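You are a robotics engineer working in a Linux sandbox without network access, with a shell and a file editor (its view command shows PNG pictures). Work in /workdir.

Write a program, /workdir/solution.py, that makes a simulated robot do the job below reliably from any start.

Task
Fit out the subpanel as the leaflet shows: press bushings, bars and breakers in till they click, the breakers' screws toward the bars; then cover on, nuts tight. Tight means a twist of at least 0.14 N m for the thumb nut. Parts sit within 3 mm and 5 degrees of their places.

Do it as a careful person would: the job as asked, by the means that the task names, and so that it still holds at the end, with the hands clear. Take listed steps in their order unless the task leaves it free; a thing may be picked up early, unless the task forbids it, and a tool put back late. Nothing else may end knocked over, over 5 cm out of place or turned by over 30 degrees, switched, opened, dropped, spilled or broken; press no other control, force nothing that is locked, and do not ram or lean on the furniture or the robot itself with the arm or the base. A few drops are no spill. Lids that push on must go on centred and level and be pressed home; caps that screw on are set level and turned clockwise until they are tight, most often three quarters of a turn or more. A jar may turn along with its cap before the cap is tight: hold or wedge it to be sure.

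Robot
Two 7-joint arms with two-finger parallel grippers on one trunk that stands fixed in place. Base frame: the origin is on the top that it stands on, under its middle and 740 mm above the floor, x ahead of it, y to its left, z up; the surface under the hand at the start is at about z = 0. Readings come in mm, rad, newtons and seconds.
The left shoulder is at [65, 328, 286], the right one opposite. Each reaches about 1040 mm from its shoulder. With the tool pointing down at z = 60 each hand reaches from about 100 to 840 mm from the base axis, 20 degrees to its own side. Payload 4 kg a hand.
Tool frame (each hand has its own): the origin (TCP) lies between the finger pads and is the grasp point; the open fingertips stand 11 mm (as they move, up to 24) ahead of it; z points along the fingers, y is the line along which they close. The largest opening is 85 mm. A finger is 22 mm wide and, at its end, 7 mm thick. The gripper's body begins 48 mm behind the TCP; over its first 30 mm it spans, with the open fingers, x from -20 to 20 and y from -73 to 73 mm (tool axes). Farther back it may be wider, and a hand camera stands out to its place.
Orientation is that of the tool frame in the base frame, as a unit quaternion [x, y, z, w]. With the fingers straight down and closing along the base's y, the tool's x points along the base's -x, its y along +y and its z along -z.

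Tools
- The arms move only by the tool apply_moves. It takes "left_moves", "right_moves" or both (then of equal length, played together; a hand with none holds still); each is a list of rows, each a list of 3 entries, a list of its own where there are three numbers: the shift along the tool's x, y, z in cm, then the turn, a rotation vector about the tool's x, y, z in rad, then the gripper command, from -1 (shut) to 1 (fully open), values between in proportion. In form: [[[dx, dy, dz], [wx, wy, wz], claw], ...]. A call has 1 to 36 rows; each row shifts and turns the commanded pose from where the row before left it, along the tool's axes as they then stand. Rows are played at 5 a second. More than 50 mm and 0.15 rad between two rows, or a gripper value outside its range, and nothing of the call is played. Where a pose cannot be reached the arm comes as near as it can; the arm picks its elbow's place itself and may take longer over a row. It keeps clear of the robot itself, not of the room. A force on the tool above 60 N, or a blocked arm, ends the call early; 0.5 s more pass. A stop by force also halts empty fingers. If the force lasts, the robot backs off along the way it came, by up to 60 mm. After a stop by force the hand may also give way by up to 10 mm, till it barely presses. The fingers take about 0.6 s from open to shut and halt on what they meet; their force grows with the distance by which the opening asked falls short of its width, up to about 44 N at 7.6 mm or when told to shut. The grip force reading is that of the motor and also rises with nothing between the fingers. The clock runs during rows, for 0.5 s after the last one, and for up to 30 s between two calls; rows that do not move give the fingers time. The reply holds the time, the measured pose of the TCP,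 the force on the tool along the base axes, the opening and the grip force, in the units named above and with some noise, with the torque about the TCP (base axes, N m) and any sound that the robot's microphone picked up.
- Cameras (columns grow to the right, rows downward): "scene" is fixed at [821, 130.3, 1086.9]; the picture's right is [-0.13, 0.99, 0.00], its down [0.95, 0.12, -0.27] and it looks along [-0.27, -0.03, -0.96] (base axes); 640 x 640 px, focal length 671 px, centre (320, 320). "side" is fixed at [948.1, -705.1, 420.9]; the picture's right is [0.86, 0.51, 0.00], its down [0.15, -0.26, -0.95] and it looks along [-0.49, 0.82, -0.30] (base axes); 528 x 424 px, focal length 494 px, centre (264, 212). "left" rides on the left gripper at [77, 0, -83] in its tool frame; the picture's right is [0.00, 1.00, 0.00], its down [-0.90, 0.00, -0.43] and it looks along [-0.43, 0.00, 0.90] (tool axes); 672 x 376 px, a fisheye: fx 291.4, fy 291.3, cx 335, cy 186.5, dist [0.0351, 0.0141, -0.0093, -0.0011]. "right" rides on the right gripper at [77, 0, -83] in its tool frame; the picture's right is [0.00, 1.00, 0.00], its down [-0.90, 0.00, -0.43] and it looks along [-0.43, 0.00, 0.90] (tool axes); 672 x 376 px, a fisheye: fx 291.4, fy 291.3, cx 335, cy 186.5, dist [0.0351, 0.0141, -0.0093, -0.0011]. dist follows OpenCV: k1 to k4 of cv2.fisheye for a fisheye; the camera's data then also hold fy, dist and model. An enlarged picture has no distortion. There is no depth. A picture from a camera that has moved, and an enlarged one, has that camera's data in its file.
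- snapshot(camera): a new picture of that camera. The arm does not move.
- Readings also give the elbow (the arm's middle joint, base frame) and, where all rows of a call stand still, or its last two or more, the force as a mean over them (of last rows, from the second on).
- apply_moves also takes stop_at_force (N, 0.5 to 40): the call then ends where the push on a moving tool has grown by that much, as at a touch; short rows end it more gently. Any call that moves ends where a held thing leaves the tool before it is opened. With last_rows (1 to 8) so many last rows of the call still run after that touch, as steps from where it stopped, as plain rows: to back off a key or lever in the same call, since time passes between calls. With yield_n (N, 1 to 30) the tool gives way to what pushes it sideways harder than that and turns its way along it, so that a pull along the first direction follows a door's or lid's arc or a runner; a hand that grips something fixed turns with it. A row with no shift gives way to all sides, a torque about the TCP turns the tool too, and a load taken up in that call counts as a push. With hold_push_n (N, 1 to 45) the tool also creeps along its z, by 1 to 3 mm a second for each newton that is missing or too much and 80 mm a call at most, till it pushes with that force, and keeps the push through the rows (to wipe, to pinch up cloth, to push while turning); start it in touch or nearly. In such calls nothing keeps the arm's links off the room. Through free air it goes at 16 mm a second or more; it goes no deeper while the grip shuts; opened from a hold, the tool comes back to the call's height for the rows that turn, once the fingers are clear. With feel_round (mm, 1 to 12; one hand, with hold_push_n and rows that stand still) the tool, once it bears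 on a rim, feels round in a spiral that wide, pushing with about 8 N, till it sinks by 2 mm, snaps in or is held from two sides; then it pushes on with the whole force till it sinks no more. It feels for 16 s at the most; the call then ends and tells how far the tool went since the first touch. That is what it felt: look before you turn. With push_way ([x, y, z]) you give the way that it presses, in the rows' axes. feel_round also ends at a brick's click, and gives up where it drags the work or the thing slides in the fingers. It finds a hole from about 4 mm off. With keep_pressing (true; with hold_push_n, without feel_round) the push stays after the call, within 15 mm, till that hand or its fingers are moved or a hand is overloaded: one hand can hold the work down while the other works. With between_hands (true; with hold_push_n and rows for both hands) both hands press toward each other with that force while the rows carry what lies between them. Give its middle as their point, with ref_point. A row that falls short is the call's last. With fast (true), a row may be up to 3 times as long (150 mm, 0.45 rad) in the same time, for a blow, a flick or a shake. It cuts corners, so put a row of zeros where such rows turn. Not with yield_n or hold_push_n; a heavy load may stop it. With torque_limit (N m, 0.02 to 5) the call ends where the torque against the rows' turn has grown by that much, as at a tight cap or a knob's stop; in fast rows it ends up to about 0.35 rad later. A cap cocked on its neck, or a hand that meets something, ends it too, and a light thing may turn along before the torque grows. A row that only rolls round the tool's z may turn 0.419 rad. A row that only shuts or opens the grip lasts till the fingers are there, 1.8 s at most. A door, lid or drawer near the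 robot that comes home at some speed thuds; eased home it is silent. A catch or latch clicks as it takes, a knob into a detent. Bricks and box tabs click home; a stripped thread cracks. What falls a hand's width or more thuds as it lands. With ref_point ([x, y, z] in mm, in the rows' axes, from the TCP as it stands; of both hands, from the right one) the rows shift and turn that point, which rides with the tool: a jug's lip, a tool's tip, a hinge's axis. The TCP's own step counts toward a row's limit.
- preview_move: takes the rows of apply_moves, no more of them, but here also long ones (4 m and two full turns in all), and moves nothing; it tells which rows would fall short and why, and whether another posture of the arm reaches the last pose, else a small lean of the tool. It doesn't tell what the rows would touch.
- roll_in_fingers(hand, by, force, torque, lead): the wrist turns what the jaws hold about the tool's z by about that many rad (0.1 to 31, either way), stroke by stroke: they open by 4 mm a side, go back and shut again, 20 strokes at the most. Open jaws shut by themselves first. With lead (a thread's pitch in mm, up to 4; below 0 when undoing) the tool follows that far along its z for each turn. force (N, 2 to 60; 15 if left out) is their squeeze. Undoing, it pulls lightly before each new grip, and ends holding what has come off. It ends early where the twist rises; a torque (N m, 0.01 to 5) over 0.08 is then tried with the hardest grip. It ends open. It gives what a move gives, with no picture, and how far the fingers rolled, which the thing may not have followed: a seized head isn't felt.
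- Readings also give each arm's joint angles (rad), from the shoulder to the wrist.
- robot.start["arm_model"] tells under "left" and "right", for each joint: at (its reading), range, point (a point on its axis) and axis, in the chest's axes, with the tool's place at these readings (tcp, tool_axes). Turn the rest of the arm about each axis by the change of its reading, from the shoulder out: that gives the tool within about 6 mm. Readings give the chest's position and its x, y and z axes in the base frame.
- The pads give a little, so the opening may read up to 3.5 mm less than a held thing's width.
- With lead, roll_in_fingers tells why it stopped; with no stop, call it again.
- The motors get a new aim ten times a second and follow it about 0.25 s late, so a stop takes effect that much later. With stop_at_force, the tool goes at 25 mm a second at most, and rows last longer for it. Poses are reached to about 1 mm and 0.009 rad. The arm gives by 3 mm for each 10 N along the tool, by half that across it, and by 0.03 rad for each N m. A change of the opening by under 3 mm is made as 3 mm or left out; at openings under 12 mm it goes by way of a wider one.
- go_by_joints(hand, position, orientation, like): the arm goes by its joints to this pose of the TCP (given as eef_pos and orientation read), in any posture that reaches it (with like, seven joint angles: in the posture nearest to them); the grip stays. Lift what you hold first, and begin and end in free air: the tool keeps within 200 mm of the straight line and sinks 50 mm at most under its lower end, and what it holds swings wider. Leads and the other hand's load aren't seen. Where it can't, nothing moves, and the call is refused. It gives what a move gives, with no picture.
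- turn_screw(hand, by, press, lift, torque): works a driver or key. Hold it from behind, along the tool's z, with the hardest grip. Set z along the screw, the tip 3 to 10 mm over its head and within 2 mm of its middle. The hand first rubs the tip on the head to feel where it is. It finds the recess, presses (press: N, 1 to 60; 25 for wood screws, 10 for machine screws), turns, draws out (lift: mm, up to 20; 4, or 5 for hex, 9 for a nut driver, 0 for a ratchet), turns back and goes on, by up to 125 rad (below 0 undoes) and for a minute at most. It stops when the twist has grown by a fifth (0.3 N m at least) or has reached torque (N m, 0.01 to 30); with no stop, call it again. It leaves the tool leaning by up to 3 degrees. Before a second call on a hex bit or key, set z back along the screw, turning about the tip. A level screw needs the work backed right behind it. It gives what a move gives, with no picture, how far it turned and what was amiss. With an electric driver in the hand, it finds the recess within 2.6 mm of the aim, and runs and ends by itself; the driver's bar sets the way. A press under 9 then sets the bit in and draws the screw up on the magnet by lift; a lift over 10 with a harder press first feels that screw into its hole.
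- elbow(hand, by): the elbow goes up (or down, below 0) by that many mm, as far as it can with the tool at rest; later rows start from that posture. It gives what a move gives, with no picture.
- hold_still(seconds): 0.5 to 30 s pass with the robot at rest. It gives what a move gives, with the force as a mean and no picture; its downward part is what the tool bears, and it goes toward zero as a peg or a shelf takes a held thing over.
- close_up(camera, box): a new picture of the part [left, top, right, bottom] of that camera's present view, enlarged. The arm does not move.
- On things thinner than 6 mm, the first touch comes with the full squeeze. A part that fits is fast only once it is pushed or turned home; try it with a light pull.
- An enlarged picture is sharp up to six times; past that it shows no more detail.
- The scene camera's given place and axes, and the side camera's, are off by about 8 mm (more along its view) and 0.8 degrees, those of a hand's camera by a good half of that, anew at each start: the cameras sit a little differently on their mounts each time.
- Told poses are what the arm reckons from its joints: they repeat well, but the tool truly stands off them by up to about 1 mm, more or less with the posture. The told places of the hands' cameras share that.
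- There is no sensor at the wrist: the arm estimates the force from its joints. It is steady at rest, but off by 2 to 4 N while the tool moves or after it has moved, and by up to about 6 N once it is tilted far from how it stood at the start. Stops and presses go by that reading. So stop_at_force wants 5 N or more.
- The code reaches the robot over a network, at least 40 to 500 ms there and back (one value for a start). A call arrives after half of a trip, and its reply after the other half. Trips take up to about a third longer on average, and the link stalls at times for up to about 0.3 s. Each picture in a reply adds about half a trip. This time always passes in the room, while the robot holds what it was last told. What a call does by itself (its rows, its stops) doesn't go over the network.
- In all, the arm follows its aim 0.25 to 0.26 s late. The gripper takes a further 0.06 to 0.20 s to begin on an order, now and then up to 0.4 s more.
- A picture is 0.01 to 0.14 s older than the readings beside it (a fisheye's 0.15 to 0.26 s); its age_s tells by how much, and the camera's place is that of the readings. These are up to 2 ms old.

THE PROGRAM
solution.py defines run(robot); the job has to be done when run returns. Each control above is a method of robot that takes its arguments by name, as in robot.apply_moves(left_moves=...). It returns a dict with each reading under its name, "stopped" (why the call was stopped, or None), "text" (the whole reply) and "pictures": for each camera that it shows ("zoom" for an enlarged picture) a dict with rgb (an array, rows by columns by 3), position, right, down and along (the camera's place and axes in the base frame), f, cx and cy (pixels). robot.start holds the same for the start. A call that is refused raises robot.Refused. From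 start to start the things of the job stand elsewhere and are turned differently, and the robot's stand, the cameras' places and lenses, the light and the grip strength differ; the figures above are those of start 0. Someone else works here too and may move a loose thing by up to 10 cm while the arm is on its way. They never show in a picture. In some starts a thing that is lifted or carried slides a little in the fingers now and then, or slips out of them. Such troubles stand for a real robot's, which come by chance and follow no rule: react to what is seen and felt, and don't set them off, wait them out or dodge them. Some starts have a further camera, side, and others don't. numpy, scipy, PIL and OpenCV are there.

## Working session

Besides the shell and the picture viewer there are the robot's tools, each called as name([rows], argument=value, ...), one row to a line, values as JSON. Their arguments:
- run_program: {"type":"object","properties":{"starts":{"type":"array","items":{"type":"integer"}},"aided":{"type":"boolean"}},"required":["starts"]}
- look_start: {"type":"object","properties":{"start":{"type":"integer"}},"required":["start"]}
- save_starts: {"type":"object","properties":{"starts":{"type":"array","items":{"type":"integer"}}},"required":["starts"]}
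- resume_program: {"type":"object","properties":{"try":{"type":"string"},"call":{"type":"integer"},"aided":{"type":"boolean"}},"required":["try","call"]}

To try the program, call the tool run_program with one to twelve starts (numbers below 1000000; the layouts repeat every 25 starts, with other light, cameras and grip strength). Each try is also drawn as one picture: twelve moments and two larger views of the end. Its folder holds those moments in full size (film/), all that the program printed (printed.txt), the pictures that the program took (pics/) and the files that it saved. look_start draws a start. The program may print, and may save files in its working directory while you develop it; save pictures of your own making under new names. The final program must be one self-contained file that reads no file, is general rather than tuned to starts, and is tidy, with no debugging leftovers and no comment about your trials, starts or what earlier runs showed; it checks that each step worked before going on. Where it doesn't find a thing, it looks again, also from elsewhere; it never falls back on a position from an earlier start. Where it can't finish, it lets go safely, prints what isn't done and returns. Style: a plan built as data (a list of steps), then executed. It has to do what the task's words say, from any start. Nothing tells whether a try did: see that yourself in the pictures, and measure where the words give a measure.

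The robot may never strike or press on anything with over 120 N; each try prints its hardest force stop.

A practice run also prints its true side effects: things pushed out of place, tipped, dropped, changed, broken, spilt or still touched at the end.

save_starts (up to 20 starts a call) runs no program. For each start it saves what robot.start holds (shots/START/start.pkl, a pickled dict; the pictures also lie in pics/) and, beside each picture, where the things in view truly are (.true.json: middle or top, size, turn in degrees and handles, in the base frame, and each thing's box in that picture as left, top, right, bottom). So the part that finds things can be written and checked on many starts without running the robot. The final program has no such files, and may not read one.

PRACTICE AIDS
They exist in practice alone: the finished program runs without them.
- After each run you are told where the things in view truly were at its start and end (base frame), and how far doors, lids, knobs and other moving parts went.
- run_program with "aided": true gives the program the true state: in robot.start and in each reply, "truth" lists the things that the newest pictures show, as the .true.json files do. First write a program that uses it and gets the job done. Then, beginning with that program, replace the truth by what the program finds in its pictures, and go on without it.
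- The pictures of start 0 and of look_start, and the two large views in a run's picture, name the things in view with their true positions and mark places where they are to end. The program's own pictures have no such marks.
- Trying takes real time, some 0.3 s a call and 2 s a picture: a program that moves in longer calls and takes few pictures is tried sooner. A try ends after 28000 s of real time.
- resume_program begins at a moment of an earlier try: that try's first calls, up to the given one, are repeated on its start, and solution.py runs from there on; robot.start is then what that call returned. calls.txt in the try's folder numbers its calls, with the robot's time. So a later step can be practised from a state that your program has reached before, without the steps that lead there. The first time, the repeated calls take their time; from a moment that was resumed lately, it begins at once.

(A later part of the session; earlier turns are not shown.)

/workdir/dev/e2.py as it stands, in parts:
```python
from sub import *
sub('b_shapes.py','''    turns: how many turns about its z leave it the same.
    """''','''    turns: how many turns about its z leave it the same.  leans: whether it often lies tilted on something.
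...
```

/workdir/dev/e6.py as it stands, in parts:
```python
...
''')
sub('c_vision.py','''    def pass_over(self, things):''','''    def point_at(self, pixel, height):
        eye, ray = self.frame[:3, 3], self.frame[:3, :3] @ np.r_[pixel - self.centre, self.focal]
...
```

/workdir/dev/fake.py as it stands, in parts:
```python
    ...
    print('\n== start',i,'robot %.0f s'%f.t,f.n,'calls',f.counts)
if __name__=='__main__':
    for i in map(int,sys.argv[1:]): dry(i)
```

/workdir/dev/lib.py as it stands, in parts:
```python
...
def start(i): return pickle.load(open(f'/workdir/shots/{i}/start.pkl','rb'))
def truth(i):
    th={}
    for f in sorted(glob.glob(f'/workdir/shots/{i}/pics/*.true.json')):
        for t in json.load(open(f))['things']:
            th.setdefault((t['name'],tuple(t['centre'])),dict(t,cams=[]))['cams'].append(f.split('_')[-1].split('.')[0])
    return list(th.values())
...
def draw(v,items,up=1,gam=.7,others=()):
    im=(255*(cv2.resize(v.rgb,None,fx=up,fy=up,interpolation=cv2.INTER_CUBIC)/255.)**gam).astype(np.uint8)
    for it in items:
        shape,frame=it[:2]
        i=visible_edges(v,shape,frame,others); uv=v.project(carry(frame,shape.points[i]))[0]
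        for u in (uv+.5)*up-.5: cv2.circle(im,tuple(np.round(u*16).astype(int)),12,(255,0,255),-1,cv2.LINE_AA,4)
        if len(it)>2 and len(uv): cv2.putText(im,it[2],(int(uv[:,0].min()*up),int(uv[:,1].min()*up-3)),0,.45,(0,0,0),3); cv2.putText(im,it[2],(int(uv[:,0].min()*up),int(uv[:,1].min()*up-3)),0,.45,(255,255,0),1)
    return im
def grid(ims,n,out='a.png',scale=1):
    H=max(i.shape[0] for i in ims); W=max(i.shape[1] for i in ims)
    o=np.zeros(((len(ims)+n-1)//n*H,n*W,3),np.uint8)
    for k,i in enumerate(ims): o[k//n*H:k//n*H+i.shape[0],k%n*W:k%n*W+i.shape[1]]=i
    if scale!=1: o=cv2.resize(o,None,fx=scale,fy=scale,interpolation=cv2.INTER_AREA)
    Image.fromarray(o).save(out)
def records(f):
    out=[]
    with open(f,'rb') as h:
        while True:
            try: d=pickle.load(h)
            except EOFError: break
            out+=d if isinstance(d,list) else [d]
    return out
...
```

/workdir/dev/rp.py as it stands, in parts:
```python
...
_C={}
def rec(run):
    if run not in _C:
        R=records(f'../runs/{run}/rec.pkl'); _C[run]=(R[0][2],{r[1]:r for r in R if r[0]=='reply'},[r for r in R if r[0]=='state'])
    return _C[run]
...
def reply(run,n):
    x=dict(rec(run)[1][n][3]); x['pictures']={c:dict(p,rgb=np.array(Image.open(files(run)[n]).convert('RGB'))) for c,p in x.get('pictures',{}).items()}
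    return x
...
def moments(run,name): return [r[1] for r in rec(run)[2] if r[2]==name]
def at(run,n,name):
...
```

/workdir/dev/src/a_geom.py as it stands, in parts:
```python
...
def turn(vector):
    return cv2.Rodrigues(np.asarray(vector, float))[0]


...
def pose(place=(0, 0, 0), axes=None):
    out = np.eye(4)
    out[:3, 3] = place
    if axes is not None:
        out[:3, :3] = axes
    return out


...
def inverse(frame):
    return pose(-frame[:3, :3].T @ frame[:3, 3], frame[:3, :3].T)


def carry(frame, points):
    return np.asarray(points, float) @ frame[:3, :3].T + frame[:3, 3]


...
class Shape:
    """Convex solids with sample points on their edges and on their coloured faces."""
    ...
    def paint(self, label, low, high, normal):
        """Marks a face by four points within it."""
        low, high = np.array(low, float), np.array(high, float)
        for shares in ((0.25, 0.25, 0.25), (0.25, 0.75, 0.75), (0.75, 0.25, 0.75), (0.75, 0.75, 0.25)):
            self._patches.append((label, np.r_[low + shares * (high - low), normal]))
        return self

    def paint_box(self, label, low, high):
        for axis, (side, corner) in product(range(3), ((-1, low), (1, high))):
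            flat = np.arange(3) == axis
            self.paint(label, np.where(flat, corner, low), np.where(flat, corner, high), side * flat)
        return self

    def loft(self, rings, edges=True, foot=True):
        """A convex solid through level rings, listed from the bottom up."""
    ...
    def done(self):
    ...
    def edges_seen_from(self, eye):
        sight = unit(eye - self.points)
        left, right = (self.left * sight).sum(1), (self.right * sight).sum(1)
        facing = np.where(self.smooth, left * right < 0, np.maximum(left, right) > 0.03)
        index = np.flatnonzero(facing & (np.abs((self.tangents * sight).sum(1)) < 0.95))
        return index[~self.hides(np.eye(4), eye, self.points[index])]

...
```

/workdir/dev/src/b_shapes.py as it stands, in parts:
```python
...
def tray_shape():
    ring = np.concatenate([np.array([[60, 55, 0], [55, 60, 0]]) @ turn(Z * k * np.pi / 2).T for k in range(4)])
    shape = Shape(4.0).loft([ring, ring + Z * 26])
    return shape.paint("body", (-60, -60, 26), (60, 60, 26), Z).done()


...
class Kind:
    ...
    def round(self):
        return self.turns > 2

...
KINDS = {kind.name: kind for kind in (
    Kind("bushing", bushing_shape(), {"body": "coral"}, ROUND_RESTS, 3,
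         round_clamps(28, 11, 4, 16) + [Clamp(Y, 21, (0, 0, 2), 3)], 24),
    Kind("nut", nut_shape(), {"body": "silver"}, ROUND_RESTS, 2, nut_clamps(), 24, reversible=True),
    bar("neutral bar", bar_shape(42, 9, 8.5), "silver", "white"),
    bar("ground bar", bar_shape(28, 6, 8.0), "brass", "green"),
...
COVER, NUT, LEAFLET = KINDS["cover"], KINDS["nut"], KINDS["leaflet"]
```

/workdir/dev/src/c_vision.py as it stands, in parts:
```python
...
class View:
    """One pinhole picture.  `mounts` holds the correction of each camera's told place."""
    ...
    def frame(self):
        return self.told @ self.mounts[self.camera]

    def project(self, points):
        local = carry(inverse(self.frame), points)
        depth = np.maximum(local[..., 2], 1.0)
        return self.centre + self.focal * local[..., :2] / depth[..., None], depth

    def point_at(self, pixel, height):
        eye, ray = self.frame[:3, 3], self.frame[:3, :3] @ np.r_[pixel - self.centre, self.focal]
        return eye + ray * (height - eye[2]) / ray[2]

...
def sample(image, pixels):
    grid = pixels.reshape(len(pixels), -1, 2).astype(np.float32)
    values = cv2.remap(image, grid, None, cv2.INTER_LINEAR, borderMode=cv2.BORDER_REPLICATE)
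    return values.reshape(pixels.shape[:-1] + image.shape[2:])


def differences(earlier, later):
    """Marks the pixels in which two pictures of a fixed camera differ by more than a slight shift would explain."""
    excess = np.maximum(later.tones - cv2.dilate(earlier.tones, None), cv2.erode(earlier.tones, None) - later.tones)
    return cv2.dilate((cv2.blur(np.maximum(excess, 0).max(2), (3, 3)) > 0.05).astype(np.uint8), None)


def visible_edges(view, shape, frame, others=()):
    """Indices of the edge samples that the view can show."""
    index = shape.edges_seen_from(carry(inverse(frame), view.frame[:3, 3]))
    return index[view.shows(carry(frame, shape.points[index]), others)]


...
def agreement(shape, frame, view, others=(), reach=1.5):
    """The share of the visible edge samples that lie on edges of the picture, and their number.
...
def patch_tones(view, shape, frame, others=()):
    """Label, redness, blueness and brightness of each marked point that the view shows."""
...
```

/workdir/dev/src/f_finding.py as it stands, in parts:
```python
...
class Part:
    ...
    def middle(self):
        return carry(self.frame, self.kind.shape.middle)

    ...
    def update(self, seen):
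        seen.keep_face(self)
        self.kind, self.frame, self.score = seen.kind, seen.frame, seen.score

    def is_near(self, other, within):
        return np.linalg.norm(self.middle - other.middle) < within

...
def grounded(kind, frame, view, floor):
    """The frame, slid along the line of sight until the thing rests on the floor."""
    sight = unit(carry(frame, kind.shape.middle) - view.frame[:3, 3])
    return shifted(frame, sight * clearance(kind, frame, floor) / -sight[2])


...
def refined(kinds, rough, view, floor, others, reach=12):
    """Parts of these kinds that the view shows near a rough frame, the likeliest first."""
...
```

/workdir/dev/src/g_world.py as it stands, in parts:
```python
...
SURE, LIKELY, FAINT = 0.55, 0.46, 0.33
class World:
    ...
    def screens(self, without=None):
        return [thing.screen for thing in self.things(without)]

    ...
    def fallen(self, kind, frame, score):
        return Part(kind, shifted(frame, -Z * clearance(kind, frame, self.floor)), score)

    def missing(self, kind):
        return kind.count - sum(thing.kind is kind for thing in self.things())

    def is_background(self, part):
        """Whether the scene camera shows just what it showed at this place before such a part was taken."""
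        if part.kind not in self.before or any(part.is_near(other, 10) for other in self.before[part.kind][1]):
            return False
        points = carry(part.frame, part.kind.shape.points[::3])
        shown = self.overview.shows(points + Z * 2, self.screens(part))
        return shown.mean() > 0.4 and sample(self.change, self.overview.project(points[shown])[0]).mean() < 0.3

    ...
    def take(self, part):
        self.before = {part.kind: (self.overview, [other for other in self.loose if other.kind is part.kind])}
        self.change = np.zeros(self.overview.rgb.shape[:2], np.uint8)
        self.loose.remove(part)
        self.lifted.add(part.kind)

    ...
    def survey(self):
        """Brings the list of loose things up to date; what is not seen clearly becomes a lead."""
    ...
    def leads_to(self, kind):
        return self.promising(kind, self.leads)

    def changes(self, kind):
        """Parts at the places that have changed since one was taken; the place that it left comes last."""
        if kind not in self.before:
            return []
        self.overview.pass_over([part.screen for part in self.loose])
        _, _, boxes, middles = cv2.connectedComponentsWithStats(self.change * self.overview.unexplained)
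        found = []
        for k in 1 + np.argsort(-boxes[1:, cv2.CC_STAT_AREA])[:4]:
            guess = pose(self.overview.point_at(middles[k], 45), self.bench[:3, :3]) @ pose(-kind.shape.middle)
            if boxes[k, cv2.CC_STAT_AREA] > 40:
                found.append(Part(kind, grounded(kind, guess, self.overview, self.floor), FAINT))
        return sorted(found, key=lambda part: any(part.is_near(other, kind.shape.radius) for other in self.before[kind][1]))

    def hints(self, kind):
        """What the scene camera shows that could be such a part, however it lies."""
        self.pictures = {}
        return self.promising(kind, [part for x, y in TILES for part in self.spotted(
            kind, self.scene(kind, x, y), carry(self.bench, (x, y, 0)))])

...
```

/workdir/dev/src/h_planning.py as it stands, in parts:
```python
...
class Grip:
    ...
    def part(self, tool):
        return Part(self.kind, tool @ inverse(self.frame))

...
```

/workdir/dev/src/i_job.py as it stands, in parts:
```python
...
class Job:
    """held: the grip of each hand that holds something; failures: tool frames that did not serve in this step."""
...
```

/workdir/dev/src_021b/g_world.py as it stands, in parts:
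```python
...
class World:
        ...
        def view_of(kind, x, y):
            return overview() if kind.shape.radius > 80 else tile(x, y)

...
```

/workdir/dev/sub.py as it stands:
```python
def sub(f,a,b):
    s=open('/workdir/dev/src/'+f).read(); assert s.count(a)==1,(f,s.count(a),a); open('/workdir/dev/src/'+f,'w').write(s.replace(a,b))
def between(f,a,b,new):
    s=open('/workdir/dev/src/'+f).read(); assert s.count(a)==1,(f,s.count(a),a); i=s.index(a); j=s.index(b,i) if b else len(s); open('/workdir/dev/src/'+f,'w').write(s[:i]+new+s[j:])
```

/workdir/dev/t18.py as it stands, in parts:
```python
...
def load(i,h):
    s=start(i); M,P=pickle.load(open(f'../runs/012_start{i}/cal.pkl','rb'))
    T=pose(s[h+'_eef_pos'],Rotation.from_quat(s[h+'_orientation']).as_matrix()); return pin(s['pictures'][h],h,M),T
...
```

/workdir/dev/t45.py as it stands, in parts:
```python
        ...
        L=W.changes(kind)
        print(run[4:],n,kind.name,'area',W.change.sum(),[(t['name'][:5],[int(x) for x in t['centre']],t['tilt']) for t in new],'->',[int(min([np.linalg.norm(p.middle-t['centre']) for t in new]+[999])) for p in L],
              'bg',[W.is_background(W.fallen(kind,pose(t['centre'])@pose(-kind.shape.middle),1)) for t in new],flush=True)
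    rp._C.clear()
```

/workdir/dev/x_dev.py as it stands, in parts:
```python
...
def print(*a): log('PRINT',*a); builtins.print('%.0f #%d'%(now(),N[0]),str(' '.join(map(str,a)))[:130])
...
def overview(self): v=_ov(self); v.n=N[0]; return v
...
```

View /workdir/dev/a.png

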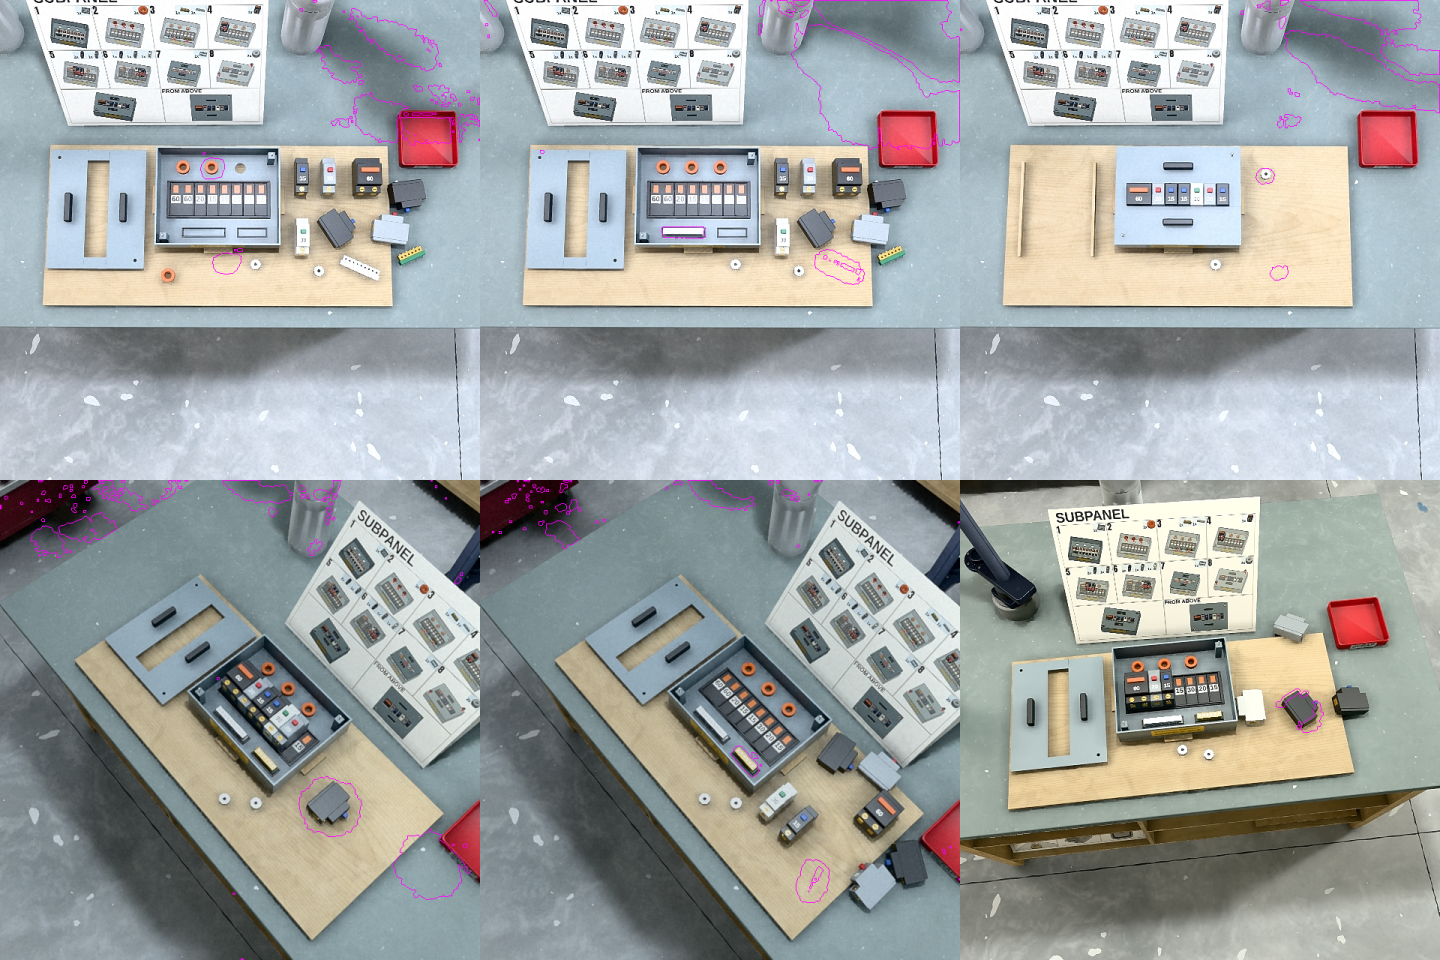

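```bash
cd /workdir/dev; export OMP_NUM_THREADS=1; python - <<'E'
from sub import *
between('c_vision.py','def differences(','def visible_edges(','''def differences(earlier, later):
    """By how much two pictures of a fixed camera differ beyond noise, a slight shift and soft shadows."""
    tones = later.tones - cv2.GaussianBlur(later.tones - earlier.tones, (0, 0), 5)
    excess = np.maximum(tones - cv2.dilate(earlier.tones, None), cv2.erode(earlier.tones, None) - tones).max(2)
    return cv2.dilate(np.maximum(excess - 0.04, 0), np.ones((5, 5)))


''')
G='g_world.py'
sub(G,'any(part.is_near(other, 10) for other in self.before[part.kind][1]):','self.is_at_source(part):')
sub(G,'    def is_background(self, part):','''    def is_at_source(self, part):
        return any(part.is_near(other, part.kind.shape.radius / 2) for other in self.before[part.kind][1])

    def is_background(self, part):''')
sub(G,'sample(self.change, self.overview.project(points[shown])[0]).mean() < 0.3','np.mean(sample(self.change, self.overview.project(points[shown])[0]) > 0) < 0.3')
sub(G,'np.zeros(self.overview.rgb.shape[:2], np.uint8)','differences(self.overview, self.overview)')
between(G,'        _, _, boxes, middles =','    def hints(','''        change, found = self.change * self.overview.unexplained, []
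        _, labels, _, middles = cv2.connectedComponentsWithStats(cv2.dilate(np.uint8(change > 0), np.ones((5, 5))))
        amounts = np.bincount(labels.ravel(), change.ravel())
        for k in np.argsort(-amounts)[:4]:
            guess = pose(self.overview.point_at(middles[k], 45), self.bench[:3, :3]) @ pose(-kind.shape.middle)
            if amounts[k] > max(3, amounts.max() / 25):
                found.append(Part(kind, grounded(kind, guess, self.overview, self.floor), FAINT))
        return sorted(found, key=self.is_at_source)

''')
s=open('t45.py').read().replace("'area',W.change.sum(),","int(W.change.sum()),").replace("W.fallen(kind,pose(t['centre'])@pose(-kind.shape.middle),1)","Part(kind,pose(t['centre'],W.bench[:3,:3])@pose(-kind.shape.middle))").replace("[W.is_b","[int(W.is_b").replace(") for t in new],flush",")) for t in new],flush")
open('t45.py','w').write(s)
E
python t45.py 022_start15 022_start14 022_start2 022_start20
```

```text
start15 96 bushing 3 [] -> [] bg []
start15 158 bushing 238 [('cable', [355, 48, 25], 0)] -> [5, 237] bg [0]
start15 209 bushing 313 [('cable', [438, 2, 37], 20)] -> [3, 286] bg [0]
start15 274 neutral bar 119 [] -> [999] bg []
start15 348 ground bar 544 [('groun', [563, -42, 31], 15)] -> [12, 118] bg [0]
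start15 692 60 A breaker 1508 [('doubl', [423, 0, 65], 0)] -> [14, 315] bg [0]
start15 769 20 A breaker 598 [('grey ', [388, -16, 60], 0)] -> [9, 324] bg [0]
start15 870 15 A breaker 915 [('black', [424, 19, 60], 0)] -> [12, 208] bg [0]
start15 962 30 A breaker 671 [('white', [442, 37, 60], 0)] -> [6, 152] bg [0]
start15 1075 15 A breaker 881 [('black', [478, 73, 60], 0)] -> [11, 206] bg [0]
start15 1127 cover 24 [] -> [999, 999, 999] bg []
start15 1179 nut 143 [('thumb', [469, 7, 77], 180)] -> [1, 155] bg [0]
start14 55 bushing 23 [] -> [] bg []
start14 133 bushing 233 [('cable', [367, 135, 25], 0)] -> [4, 199] bg [0]
start14 240 neutral bar 604 [('neutr', [504, 120, 33], 0)] -> [4, 559, 329] bg [0]
start14 331 ground bar 465 [('groun', [552, 566, 7], 94)] -> [6] bg [0]
start14 441 20 A breaker 699 [('grey ', [435, 112, 60], 0)] -> [3, 262] bg [0]
start14 492 15 A breaker 58 [] -> [999] bg []
start14 563 15 A breaker 1154 [('black', [430, 236, 44], 90)] -> [18, 169] bg [0]
start14 755 cover 6178 [('subpa', [405, -9, 72], 19)] -> [49] bg [0]
start14 808 nut 149 [('thumb', [380, 333, 20], 180)] -> [0, 389, 357, 204] bg [0]
start14 861 nut 99 [('thumb', [203, 503, 10], 90)] -> [5, 245] bg [0]
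start2 355 bushing 272 [('cable', [640, 1, 22], 0)] -> [8] bg [0]
start2 408 neutral bar 355 [('neutr', [731, 56, 21], 94)] -> [8] bg [0]
start2 481 ground bar 323 [('groun', [792, 163, 21], 94)] -> [6] bg [0]
start2 520 ground bar 749 [('groun', [547, 47, 33], 0)] -> [2, 269] bg [0]
start2 571 60 A breaker 1929 [('doubl', [601, 216, 47], 0)] -> [32] bg [0]
start2 719 15 A breaker 360 [('black', [692, 193, 26], 90)] -> [25] bg [0]
start2 792 30 A breaker 69 [] -> [999] bg []
start2 834 30 A breaker 884 [('white', [476, 73, 60], 0)] -> [6, 137] bg [0]
start2 1010 20 A breaker 637 [('grey ', [578, 296, 26], 90)] -> [21] bg [0]
start2 1093 15 A breaker 1234 [('black', [603, 125, 26], 90)] -> [23, 211] bg [0]
start2 1167 cover 8767 [('subpa', [379, 38, 93], 13)] -> [120] bg [0]
start2 1258 nut 188 [('thumb', [499, -81, 20], 0)] -> [9, 61] bg [0]
start20 133 bushing 88 [] -> [999, 999] bg []
start20 157 bushing 438 [('cable', [489, -111, 33], 161)] -> [4, 706, 169] bg [0]
start20 286 ground bar 713 [('groun', [504, 20, 33], 0)] -> [2, 832, 246] bg [0]
start20 339 60 A breaker 1845 [('doubl', [438, -77, 57], 90)] -> [10, 715, 342] bg [0]
start20 550 15 A breaker 235 [] -> [999, 999, 999, 999] bg []
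start20 670 20 A breaker 935 [('grey ', [435, 13, 60], 0)] -> [5, 214, 802, 634] bg [0]
start20 738 15 A breaker 1223 [('black', [469, 165, 26], 90)] -> [22, 953, 188] bg [0]
```

```bash
cd /workdir/dev; export OMP_NUM_THREADS=1; cat > t47.py <<'E'
"""first survey on recorded pictures, against the truth"""
from rp import *
import rp
def first_views(run):
    if run.startswith('012'):
        M,P=pickle.load(open(f'../runs/{run}/cal.pkl','rb')); D=[d for d in records(f'../runs/{run}/data.pkl') if isinstance(d,dict) and d.get('cam')=='scene']
        vs=[view_of(d,M) for d in D]; i=int(run.split('start')[1]); j=Job(type('R',(),dict(start=start(i)))); j.cameras.mounts.update(M); j.world.panel=j.world.bench=P
        ov=[v for v in vs if v.focal<900][-1]; return j,ov,[v for v in vs[-16:] if v.focal>900],truth(i)
    n=moments(run,'survey')[0]; j=at(run,n,'survey'); R=rec(run)[1]; vs=[]; T={}
    for k in range(n+1,n+40):
        p=R[k][3].get('pictures')
        if not p: break
        vs.append(View('scene',list(reply(run,k)['pictures'].values())[0],j.cameras.mounts)); T.update({tuple(t['centre']):t for t in R[k][3].get('truth',[])})
    return j,[v for v in vs if v.focal<900][0],[v for v in vs if v.focal>900],list(T.values())
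NAME={'bushing':'bushing','nut':'nut','neutral bar':'neutral','ground bar':'ground','60 A breaker':'double','30 A breaker':'white','20 A breaker':'grey','15 A breaker':'black s','cover':'cover','tray':'tray','leaflet':'leaflet'}
if __name__=='__main__':
  for run in sys.argv[1:]:
    try: j,ov,vs,T=first_views(run)
    except Exception as e: print(run,'skip',repr(e)); continue
    W=j.world; j.cameras.overview=lambda:ov
    j.cameras.look=lambda c,pts:min(vs,key=lambda v:np.linalg.norm(v.project(pts)[0].mean(0)-v.centre))
    t=time.time(); W.survey(); o=[]
    for p in W.loose:
        d=min([np.linalg.norm(p.middle-t_['centre']) for t_ in T if NAME[p.kind.name] in t_['name']]+[99])
        if p.kind.name=='tray': o.append('tray %.2f %s'%(p.score,carry(inverse(W.bench),p.middle).round()[:2]))
        elif p.kind is LEAFLET: o.append('leaf %.2f %.0f'%(p.score,d))
        elif d>6 and T: o.append('WRONG %s %.2f %.0f'%(p.kind.name,p.score,d))
    print(run,'%.0fs'%(time.time()-t),'missing',[k.name for k in KINDS.values() if W.missing(k)],o,'bars',[round(p.score,2) for p in W.loose if 'bar' in p.kind.name].__repr__().replace('np.float64',''),flush=True); rp._C.clear()
E
(python t47.py 022_start2 021_start3 021_start8 021_start9 021_start10 021_start11 022_start14 022_start15 021_start18 021_start19 022_start20 021_start21 > o1.txt 2>&1 &
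python t47.py 012_start{0,1,4,5,6,7,12,13,16,17} > o2.txt 2>&1; wait); cat o1.txt o2.txt
```

```text
022_start2 31s missing ['bushing', '60 A breaker', '20 A breaker', '15 A breaker'] ['WRONG 30 A breaker 0.66 99', 'leaf 0.42 99', 'tray 0.50 [446. 133.]'] bars [(0.65), (0.8)]
021_start3 34s missing ['nut', 'neutral bar', 'ground bar', '60 A breaker', '30 A breaker', '20 A breaker', '15 A breaker'] ['leaf 0.65 99', 'tray 0.44 [444. 132.]'] bars []
021_start8 35s missing ['bushing', 'nut', 'neutral bar', 'ground bar', '60 A breaker', '30 A breaker', '20 A breaker', '15 A breaker'] ['leaf 0.61 99', 'tray 0.47 [444. 133.]'] bars []
021_start9 34s missing ['bushing', 'nut', 'neutral bar', 'ground bar', '60 A breaker', '30 A breaker', '20 A breaker', '15 A breaker'] ['leaf 0.64 99', 'tray 0.44 [445. 134.]'] bars []
021_start10 22s missing ['bushing', '30 A breaker', '20 A breaker'] ['leaf 0.64 99', 'tray 0.37 [441. 132.]'] bars [(0.57), (0.77)]
021_start11 26s missing ['bushing', 'nut', 'neutral bar', 'ground bar', '60 A breaker', '30 A breaker', '20 A breaker', '15 A breaker'] ['leaf 0.53 99', 'tray 0.45 [445. 132.]'] bars []
022_start14 30s missing ['bushing', 'nut', 'neutral bar', 'ground bar', '60 A breaker', '30 A breaker', '20 A breaker', '15 A breaker'] ['leaf 0.71 99', 'tray 0.47 [445. 133.]'] bars []
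022_start15 33s missing ['bushing', 'nut', 'neutral bar', 'ground bar', '60 A breaker', '20 A breaker', '15 A breaker'] ['leaf 0.51 99', 'tray 0.49 [445. 132.]'] bars []
021_start18 32s missing ['nut', 'neutral bar', 'ground bar', '60 A breaker', '30 A breaker', '20 A breaker', '15 A breaker'] ['leaf 0.45 99', 'tray 0.52 [443. 133.]'] bars []
021_start19 25s missing ['bushing', 'nut', '60 A breaker'] ['WRONG 20 A breaker 0.68 55', 'leaf 0.46 99', 'tray 0.47 [445. 133.]', 'WRONG 15 A breaker 0.60 55'] bars [(0.67), (0.69)]
022_start20 21s missing ['bushing', 'neutral bar', '20 A breaker', '15 A breaker'] ['tray 0.65 [445. 133.]', 'leaf 0.48 99'] bars [(0.74)]
021_start21 25s missing ['bushing', '60 A breaker', '30 A breaker', '20 A breaker', '15 A breaker'] ['leaf 0.41 99', 'tray 0.49 [445. 132.]'] bars [(0.68), (0.64)]
012_start0 36s missing ['bushing', 'nut', 'neutral bar', 'ground bar', '60 A breaker', '30 A breaker', '20 A breaker', '15 A breaker'] ['leaf 0.57 4', 'tray 0.51 [445. 133.]'] bars []
012_start1 29s missing ['bushing', '20 A breaker', '15 A breaker'] ['tray 0.71 [446. 136.]', 'leaf 0.43 99'] bars [(0.58), (0.69)]
012_start4 31s missing ['bushing', 'nut', 'ground bar', '60 A breaker', '20 A breaker', '15 A breaker'] ['leaf 0.71 10', 'tray 0.49 [444. 133.]'] bars [(0.65)]
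012_start5 40s missing ['nut', 'neutral bar', 'ground bar', '60 A breaker', '30 A breaker', '20 A breaker', '15 A breaker'] ['leaf 0.66 8', 'tray 0.52 [445. 132.]'] bars []
012_start6 26s missing ['bushing', 'nut', 'neutral bar', 'ground bar', '30 A breaker', '20 A breaker', '15 A breaker'] ['leaf 0.60 99', 'tray 0.54 [442. 133.]'] bars []
012_start7 23s missing ['bushing', '60 A breaker', '20 A breaker', '15 A breaker'] ['leaf 0.68 99', 'tray 0.43 [445. 133.]', 'WRONG 20 A breaker 0.62 99'] bars [(0.58), (0.79)]
012_start12 34s missing ['bushing', 'nut', 'neutral bar', 'ground bar', '60 A breaker', '30 A breaker', '20 A breaker', '15 A breaker'] ['leaf 0.51 20', 'tray 0.49 [444. 133.]'] bars []
012_start13 29s missing ['bushing', 'nut', '60 A breaker', '20 A breaker', '15 A breaker'] ['leaf 0.63 99', 'tray 0.50 [444. 132.]'] bars [(0.64), (0.72)]
012_start16 22s missing ['bushing', 'nut', '60 A breaker', '15 A breaker'] ['tray 0.64 [561. 130.]', 'WRONG 20 A breaker 0.77 82', 'WRONG 20 A breaker 0.58 99', 'leaf 0.55 6'] bars [(0.68), (0.75)]
012_start17 29s missing ['bushing', 'nut', '60 A breaker', '20 A breaker', '15 A breaker'] ['WRONG 20 A breaker 0.65 99', 'leaf 0.48 99', 'tray 0.52 [445. 133.]'] bars [(0.62), (0.68)]
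```

```bash
cd /workdir/dev; export OMP_NUM_THREADS=1; sed -i 's/mean(0)-v.centre))/mean(0)-v.size\/2))/' t47.py; cat > t48.py <<'E'
from t47 import *
ims=[]
for run in ('021_start10','022_start14','012_start7','021_start21'):
    j,ov,vs,T=first_views(run); W=j.world; k=KINDS['tray']
    p=refined([k],W.bench@pose((445,135,-14)),ov,W.floor,[])[0]; e=agreement(k.shape,p.frame,ov,[],2.4); print(run,p.score,e,len(k.shape.edges_seen_from(carry(inverse(p.frame),ov.frame[:3,3]))),patch_tones(ov,k.shape,p.frame)[1].round(2).tolist(),carry(inverse(W.bench),p.middle))
    im=draw(ov,[(k.shape,p.frame)],3); u=(ov.project(p.middle[None])[0][0]*3).astype(int); ims.append(np.pad(im,((200,200),(200,200),(0,0)))[u[1]+20:u[1]+380,u[0]+20:u[0]+380]); rp._C.clear()
grid(ims,4)
E
python t48.py
```

```text
021_start10 0.3255741526046756 (np.float64(0.41241477029800677), 65) 184 [] [444.7 132.   -1. ]
022_start14 0.46586112816151715 (np.float64(0.4732158479031216), 184) 184 [[1.02, 0.15, -0.53], [0.94, 0.15, -0.58], [0.78, 0.12, -0.39], [0.96, 0.13, -0.62]] [444.8 132.9  -1. ]
012_start7 0.43214646481445484 (np.float64(0.4372315780968573), 184) 184 [[1.28, 0.05, -0.63], [0.96, 0.02, -0.44], [0.98, 0.02, -0.46], [1.02, 0.02, -0.54]] [445.  132.7  -1.2]
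021_start21 0.4900779984245278 (np.float64(0.4963128339612753), 184) 184 [[1.18, 0.02, -0.54], [0.89, 0.01, -0.35], [0.86, 0.01, -0.35], [0.91, 0.01, -0.4]] [444.9 132.5  -0.9]
```

View /workdir/dev/a.png

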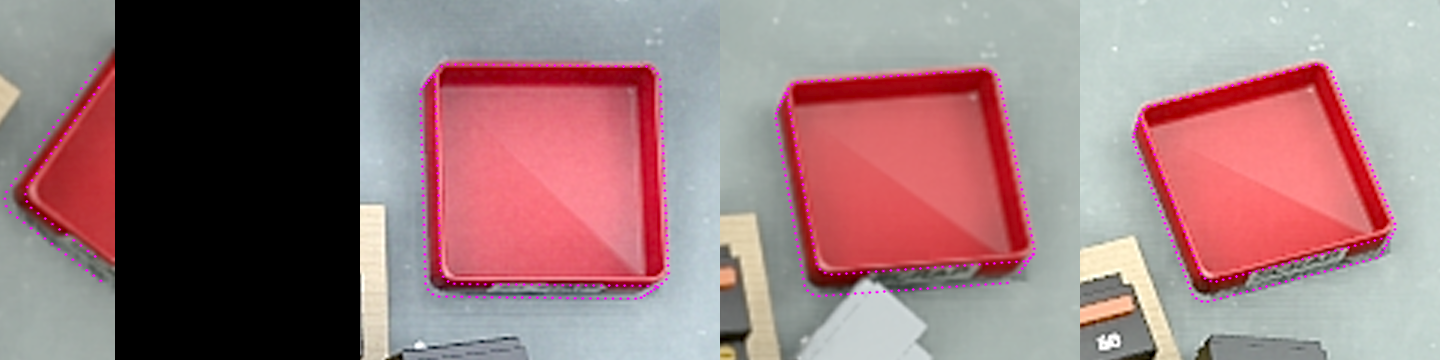

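```bash
cd /workdir/dev; export OMP_NUM_THREADS=1; cat > t48.py <<'E'
from t47 import *
D=[]
for run in ('021_start10','022_start14','012_start7','021_start21','022_start2'): j,ov,vs,T=first_views(run); D.append((j.world,ov)); rp._C.clear()
ring = np.concatenate([np.array([[60, 55, 0], [55, 60, 0]]) @ turn(Z * k * np.pi / 2).T for k in range(4)]); k=KINDS['tray']
for s,z in product((1,.97,.94),(0,3,6)):
    k.shape=Shape(4.0).loft([ring*s+Z*z, ring + Z * 26]).paint_box("body",(-60,-60,0),(60,60,26)).done()
    print(s,z,np.round([refined([k],W.bench@pose((445,135,-14)),ov,lambda *a:z*1.,[])[0].score for W,ov in D],2))
E
python t48.py 2>&1 | sed 's/np.float64//g'
```

```text
1 0 [0.2 0.5 0.4 0.5 0.5]
1 3 [0.3 0.4 0.5 0.5 0.6]
1 6 [0.4 0.5 0.6 0.6 0.6]
0.97 0 [0.3 0.5 0.5 0.5 0.6]
0.97 3 [0.3 0.6 0.6 0.6 0.7]
0.97 6 [0.3 0.7 0.6 0.7 0.7]
0.94 0 [0.4 0.7 0.6 0.7 0.7]
0.94 3 [0.4 0.7 0.6 0.7 0.7]
0.94 6 [0.5 0.7 0.6 0.5 0.6]
```

```bash
cd /workdir/dev; export OMP_NUM_THREADS=1; python - <<'E'
from sub import *
sub('b_shapes.py','loft([ring, ring + Z * 26])','loft([0.93 * ring, ring + Z * 26])')
sub('b_shapes.py','''    return shape.paint("body", (-60, -60, 26), (60, 60, 26), Z).done()''','''    return shape.paint("body", (-90, -90, 26), (90, 90, 26), Z).done()''')
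E
(python t47.py 022_start2 021_start3 021_start8 021_start9 021_start10 021_start11 022_start14 022_start15 021_start18 021_start19 022_start20 021_start21 > o1.txt 2>&1 &
python t47.py 012_start{0,1,4,5,6,7,12,13,16,17} > o2.txt 2>&1; wait); cat o1.txt o2.txt
```

```text
022_start2 32s missing ['20 A breaker'] ['tray 0.71 [444. 133.]', 'WRONG 30 A breaker 0.55 99', 'leaf 0.42 99'] bars [(0.65), (0.8)]
021_start3 25s missing ['20 A breaker'] ['leaf 0.65 99', 'tray 0.65 [444. 133.]'] bars [(0.56), (0.79)]
021_start8 32s missing ['30 A breaker', '20 A breaker'] ['leaf 0.61 99', 'tray 0.72 [443. 133.]'] bars [(0.62), (0.72)]
021_start9 31s missing [] ['leaf 0.64 99', 'tray 0.73 [443. 133.]'] bars [(0.67), (0.77)]
021_start10 33s missing ['30 A breaker', '20 A breaker'] ['leaf 0.64 99', 'tray 0.58 [443. 128.]'] bars [(0.57), (0.79)]
021_start11 30s missing ['neutral bar'] ['tray 0.68 [443. 133.]', 'leaf 0.53 99'] bars [(0.71)]
022_start14 22s missing ['30 A breaker'] ['leaf 0.71 99', 'tray 0.73 [443. 133.]'] bars [(0.66), (0.78)]
022_start15 33s missing ['neutral bar', 'ground bar', '15 A breaker'] ['tray 0.74 [443. 133.]', 'leaf 0.51 99'] bars []
021_start18 29s missing ['20 A breaker', '15 A breaker'] ['tray 0.76 [443. 133.]', 'leaf 0.45 99'] bars [(0.68), (0.82)]
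021_start19 28s missing [] ['tray 0.76 [443. 133.]', 'leaf 0.46 99'] bars [(0.69), (0.74)]
022_start20 33s missing ['neutral bar', '20 A breaker', '15 A breaker'] ['tray 0.57 [444. 122.]', 'leaf 0.48 99'] bars [(0.74)]
021_start21 36s missing ['30 A breaker', '20 A breaker', '15 A breaker'] ['tray 0.74 [443. 133.]', 'leaf 0.41 99'] bars [(0.69), (0.64)]
012_start0 27s missing [] ['leaf 0.57 4', 'tray 0.71 [443. 133.]'] bars [(0.61), (0.89)]
012_start1 29s missing ['20 A breaker', '15 A breaker'] ['leaf 0.43 99', 'tray 0.46 [439. 135.]'] bars [(0.59), (0.77)]
012_start4 23s missing ['20 A breaker', '15 A breaker'] ['leaf 0.71 10', 'tray 0.71 [443. 133.]'] bars [(0.65), (0.72)]
012_start5 31s missing ['20 A breaker'] ['leaf 0.66 8', 'tray 0.75 [443. 133.]'] bars [(0.6), (0.73)]
012_start6 36s missing ['neutral bar', '30 A breaker', '20 A breaker', '15 A breaker'] ['leaf 0.60 99', 'tray 0.70 [442. 133.]'] bars [(0.73)]
012_start7 26s missing [] ['leaf 0.68 99', 'tray 0.72 [443. 133.]'] bars [(0.58), (0.79)]
012_start12 29s missing ['30 A breaker'] ['tray 0.73 [443. 133.]', 'leaf 0.51 20'] bars [(0.66), (0.78)]
012_start13 23s missing [] ['leaf 0.63 99', 'tray 0.79 [443. 132.]', 'WRONG 15 A breaker 0.60 14'] bars [(0.64), (0.67)]
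012_start16 31s missing ['30 A breaker'] ['tray 0.86 [441. 132.]', 'leaf 0.55 6'] bars [(0.71), (0.77)]
012_start17 35s missing ['20 A breaker'] ['tray 0.70 [443. 133.]', 'leaf 0.48 99'] bars [(0.62), (0.68)]
```

```bash
cd /workdir/dev; export OMP_NUM_THREADS=1; python - <<'E'
s=open('t47.py').read()
i=s.index("    print(run,'%.0fs'")
s=s[:i]+"""    dist=lambda p:min([np.linalg.norm(p.middle-t_['centre']) for t_ in T if NAME[p.kind.name] in t_['name']]+[99])
    print(run,[x for x in o if 'WRONG' in x],'; '.join('%s x%d: %s'%(k.name[:7],W.missing(k),' '.join('%.2f/%.0f'%(p.score,dist(p)) for p in W.leads_to(k))) for k in KINDS.values() if W.missing(k)),flush=True); rp._C.clear()
"""
s=s.replace("T.update({tuple(t['centre']):t for t in R[k][3].get('truth',[])})","pass").replace("    return j,[v for v in vs if v.focal<900][0]","    T={tuple(t['centre']):t for k in range(1,n+12) for t in R[k][3].get('truth',[])}\n    return j,[v for v in vs if v.focal<900][0]")
open('t47.py','w').write(s)
E
(python t47.py 022_start2 021_start3 021_start8 021_start10 021_start11 022_start14 022_start15 021_start18 022_start20 > o1.txt 2>&1 &
python t47.py 021_start21 012_start{1,4,5,6,12,13,16,17} > o2.txt 2>&1; wait); cat o1.txt o2.txt
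```

```text
022_start2 ['WRONG 30 A breaker 0.55 99'] 20 A br x2: 0.32/12 0.26/99
021_start3 [] 20 A br x1: 0.31/7
021_start8 [] 30 A br x1: 0.53/1; 20 A br x1: 0.55/2
021_start10 [] 30 A br x1: 0.50/1; 20 A br x1: 0.51/2
021_start11 [] neutral x1: 0.52/1 0.32/99 0.30/99
022_start14 [] 30 A br x1: 0.53/1
022_start15 [] neutral x1: 0.50/2; ground  x1: 0.42/99 0.38/1; 15 A br x1: 0.52/2
021_start18 [] 20 A br x1: 0.50/1; 15 A br x2: 0.49/2 0.49/3
022_start20 [] neutral x1: 0.46/1 0.29/99 0.28/99; 20 A br x1: 0.41/1; 15 A br x1: 0.47/1
021_start21 [] 30 A br x1: 0.50/1 0.28/99 0.28/99; 20 A br x1: 0.28/2; 15 A br x1: 0.42/10
012_start1 [] 20 A br x1: 0.53/1 0.33/54; 15 A br x1: 0.52/2
012_start4 [] 20 A br x1: 0.55/1; 15 A br x1: 0.42/9
012_start5 [] 20 A br x1: 0.52/13
012_start6 [] neutral x1: 0.49/3 0.27/99; 30 A br x1: 0.53/2; 20 A br x1: 0.50/4; 15 A br x1: 0.49/4
012_start12 [] 30 A br x1: 0.47/1
012_start13 ['WRONG 15 A breaker 0.60 14'] 
012_start16 [] 30 A br x1: 0.51/1
012_start17 [] 20 A br x2: 0.54/1
```

```bash
cd /workdir/dev; export OMP_NUM_THREADS=1; cat > t49.py <<'E'
from t47 import *
for run in sys.argv[1:]:
    j,ov,vs,T=first_views(run); W=j.world; o=[]
    if run.startswith('012'): L=pickle.load(open(f'../runs/{run}/parts.pkl','rb'))
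    else:
        S=[r[4] for r in rec(run)[2] if r[2]=='step']; L=S[min(2,len(S)-1)]['loose']
    W.loose=[Part(KINDS[k],f,c) for k,f,c in L]
    for p in W.loose:
        if p.kind.name[:2] in('20','30'):
            v=min(vs,key=lambda v:np.linalg.norm(v.project(p.middle[None])[0][0]-v.size/2)); ks=[KINDS['20 A breaker'],KINDS['30 A breaker']]
            r=refined(ks,p.frame,v,W.floor,W.screens(p)); sc={k:max(q.score for q in r if q.kind is k) for k in ks}
            l,t=patch_tones(v,p.kind.shape,r[0].frame,W.screens(p))
            o.append('%s %.2f/%.2f m%d b%.2f'%(p.kind.name[:2],sc[p.kind],sc[ks[ks[0] is p.kind]],(l=='mark').sum(),np.percentile(t[l=='body',2],75) if (l=='body').any() else 9))
    print(run,' | '.join(o),flush=True); rp._C.clear()
E
(python t49.py 022_start2 021_start3 021_start8 021_start9 021_start10 021_start11 022_start14 022_start15 021_start18 021_start19 022_start20 > o1.txt 2>&1 &
python t49.py 021_start21 012_start{0,1,4,5,6,7,12,13,16,17} > o2.txt 2>&1; wait); cat o1.txt o2.txt
```

```text
022_start2 30 0.54/0.25 m2 b0.28 | 20 0.58/0.58 m0 b0.05 | 20 0.14/0.10 m0 b-0.16
021_start3 20 0.66/0.28 m8 b0.13 | 20 0.56/0.19 m8 b0.14 | 30 0.56/0.23 m8 b0.25
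021_start8 20 0.67/0.29 m8 b0.13 | 20 0.55/0.22 m8 b0.23 | 30 0.54/0.23 m4 b0.32
021_start9 20 0.66/0.28 m8 b0.14 | 30 0.60/0.27 m4 b0.24 | 20 0.40/0.18 m2 b0.12
021_start10 20 0.56/0.26 m2 b0.15 | 20 0.55/0.25 m4 b0.18 | 30 0.49/0.19 m4 b0.42
021_start11 20 0.66/0.30 m4 b0.11 | 20 0.59/0.28 m2 b0.20 | 30 0.57/0.25 m4 b0.34
022_start14 20 0.76/0.34 m4 b0.17 | 20 0.66/0.30 m4 b0.16 | 30 0.51/0.23 m4 b0.16
022_start15 30 0.59/0.25 m4 b0.34 | 20 0.57/0.26 m4 b0.10 | 20 0.55/0.20 m8 b0.18
021_start18 20 0.58/0.30 m3 b0.21 | 30 0.59/0.22 m8 b0.43 | 20 0.49/0.27 m4 b0.07
021_start19 20 0.69/0.31 m4 b0.16 | 20 0.63/0.27 m8 b0.19 | 30 0.62/0.24 m4 b0.42
022_start20 20 0.63/0.30 m2 b0.08 | 30 0.56/0.25 m4 b0.30 | 20 0.44/0.18 m8 b0.07
021_start21 20 0.67/0.29 m8 b0.19 | 30 0.50/0.23 m8 b0.30
012_start0 20 0.69/0.32 m2 b0.17 | 20 0.63/0.30 m2 b0.00 | 30 0.60/0.26 m4 b0.31
012_start1 30 0.57/0.27 m4 b0.23 | 20 0.51/0.22 m3 b0.08 | 20 0.57/0.26 m4 b0.20
012_start4 20 0.55/0.23 m12 b-0.07 | 30 0.58/0.25 m4 b0.29 | 20 0.65/0.29 m4 b0.17
012_start5 20 0.73/0.36 m2 b0.20 | 30 0.55/0.24 m4 b0.30 | 20 0.49/0.30 m8 b0.07
012_start6 20 0.64/0.29 m4 b0.17 | 30 0.53/0.23 m4 b0.29 | 20 0.51/0.22 m8 b0.15
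012_start7 20 0.61/0.31 m8 b0.18 | 20 0.68/0.34 m2 b0.13 | 30 0.59/0.26 m4 b0.28
012_start12 20 0.66/0.28 m8 b0.12 | 20 0.59/0.20 m12 b-0.26 | 30 0.47/0.46 m0 b0.29
012_start13 20 0.67/0.30 m4 b0.17 | 20 0.58/0.22 m8 b0.17 | 30 0.60/0.26 m4 b0.32
012_start16 30 0.51/0.22 m4 b0.31 | 20 0.57/0.26 m4 b0.24 | 20 0.56/0.20 m8 b0.15
012_start17 20 0.57/0.29 m2 b0.17 | 30 0.57/0.25 m4 b0.25 | 20 0.53/0.18 m8 b0.03
```

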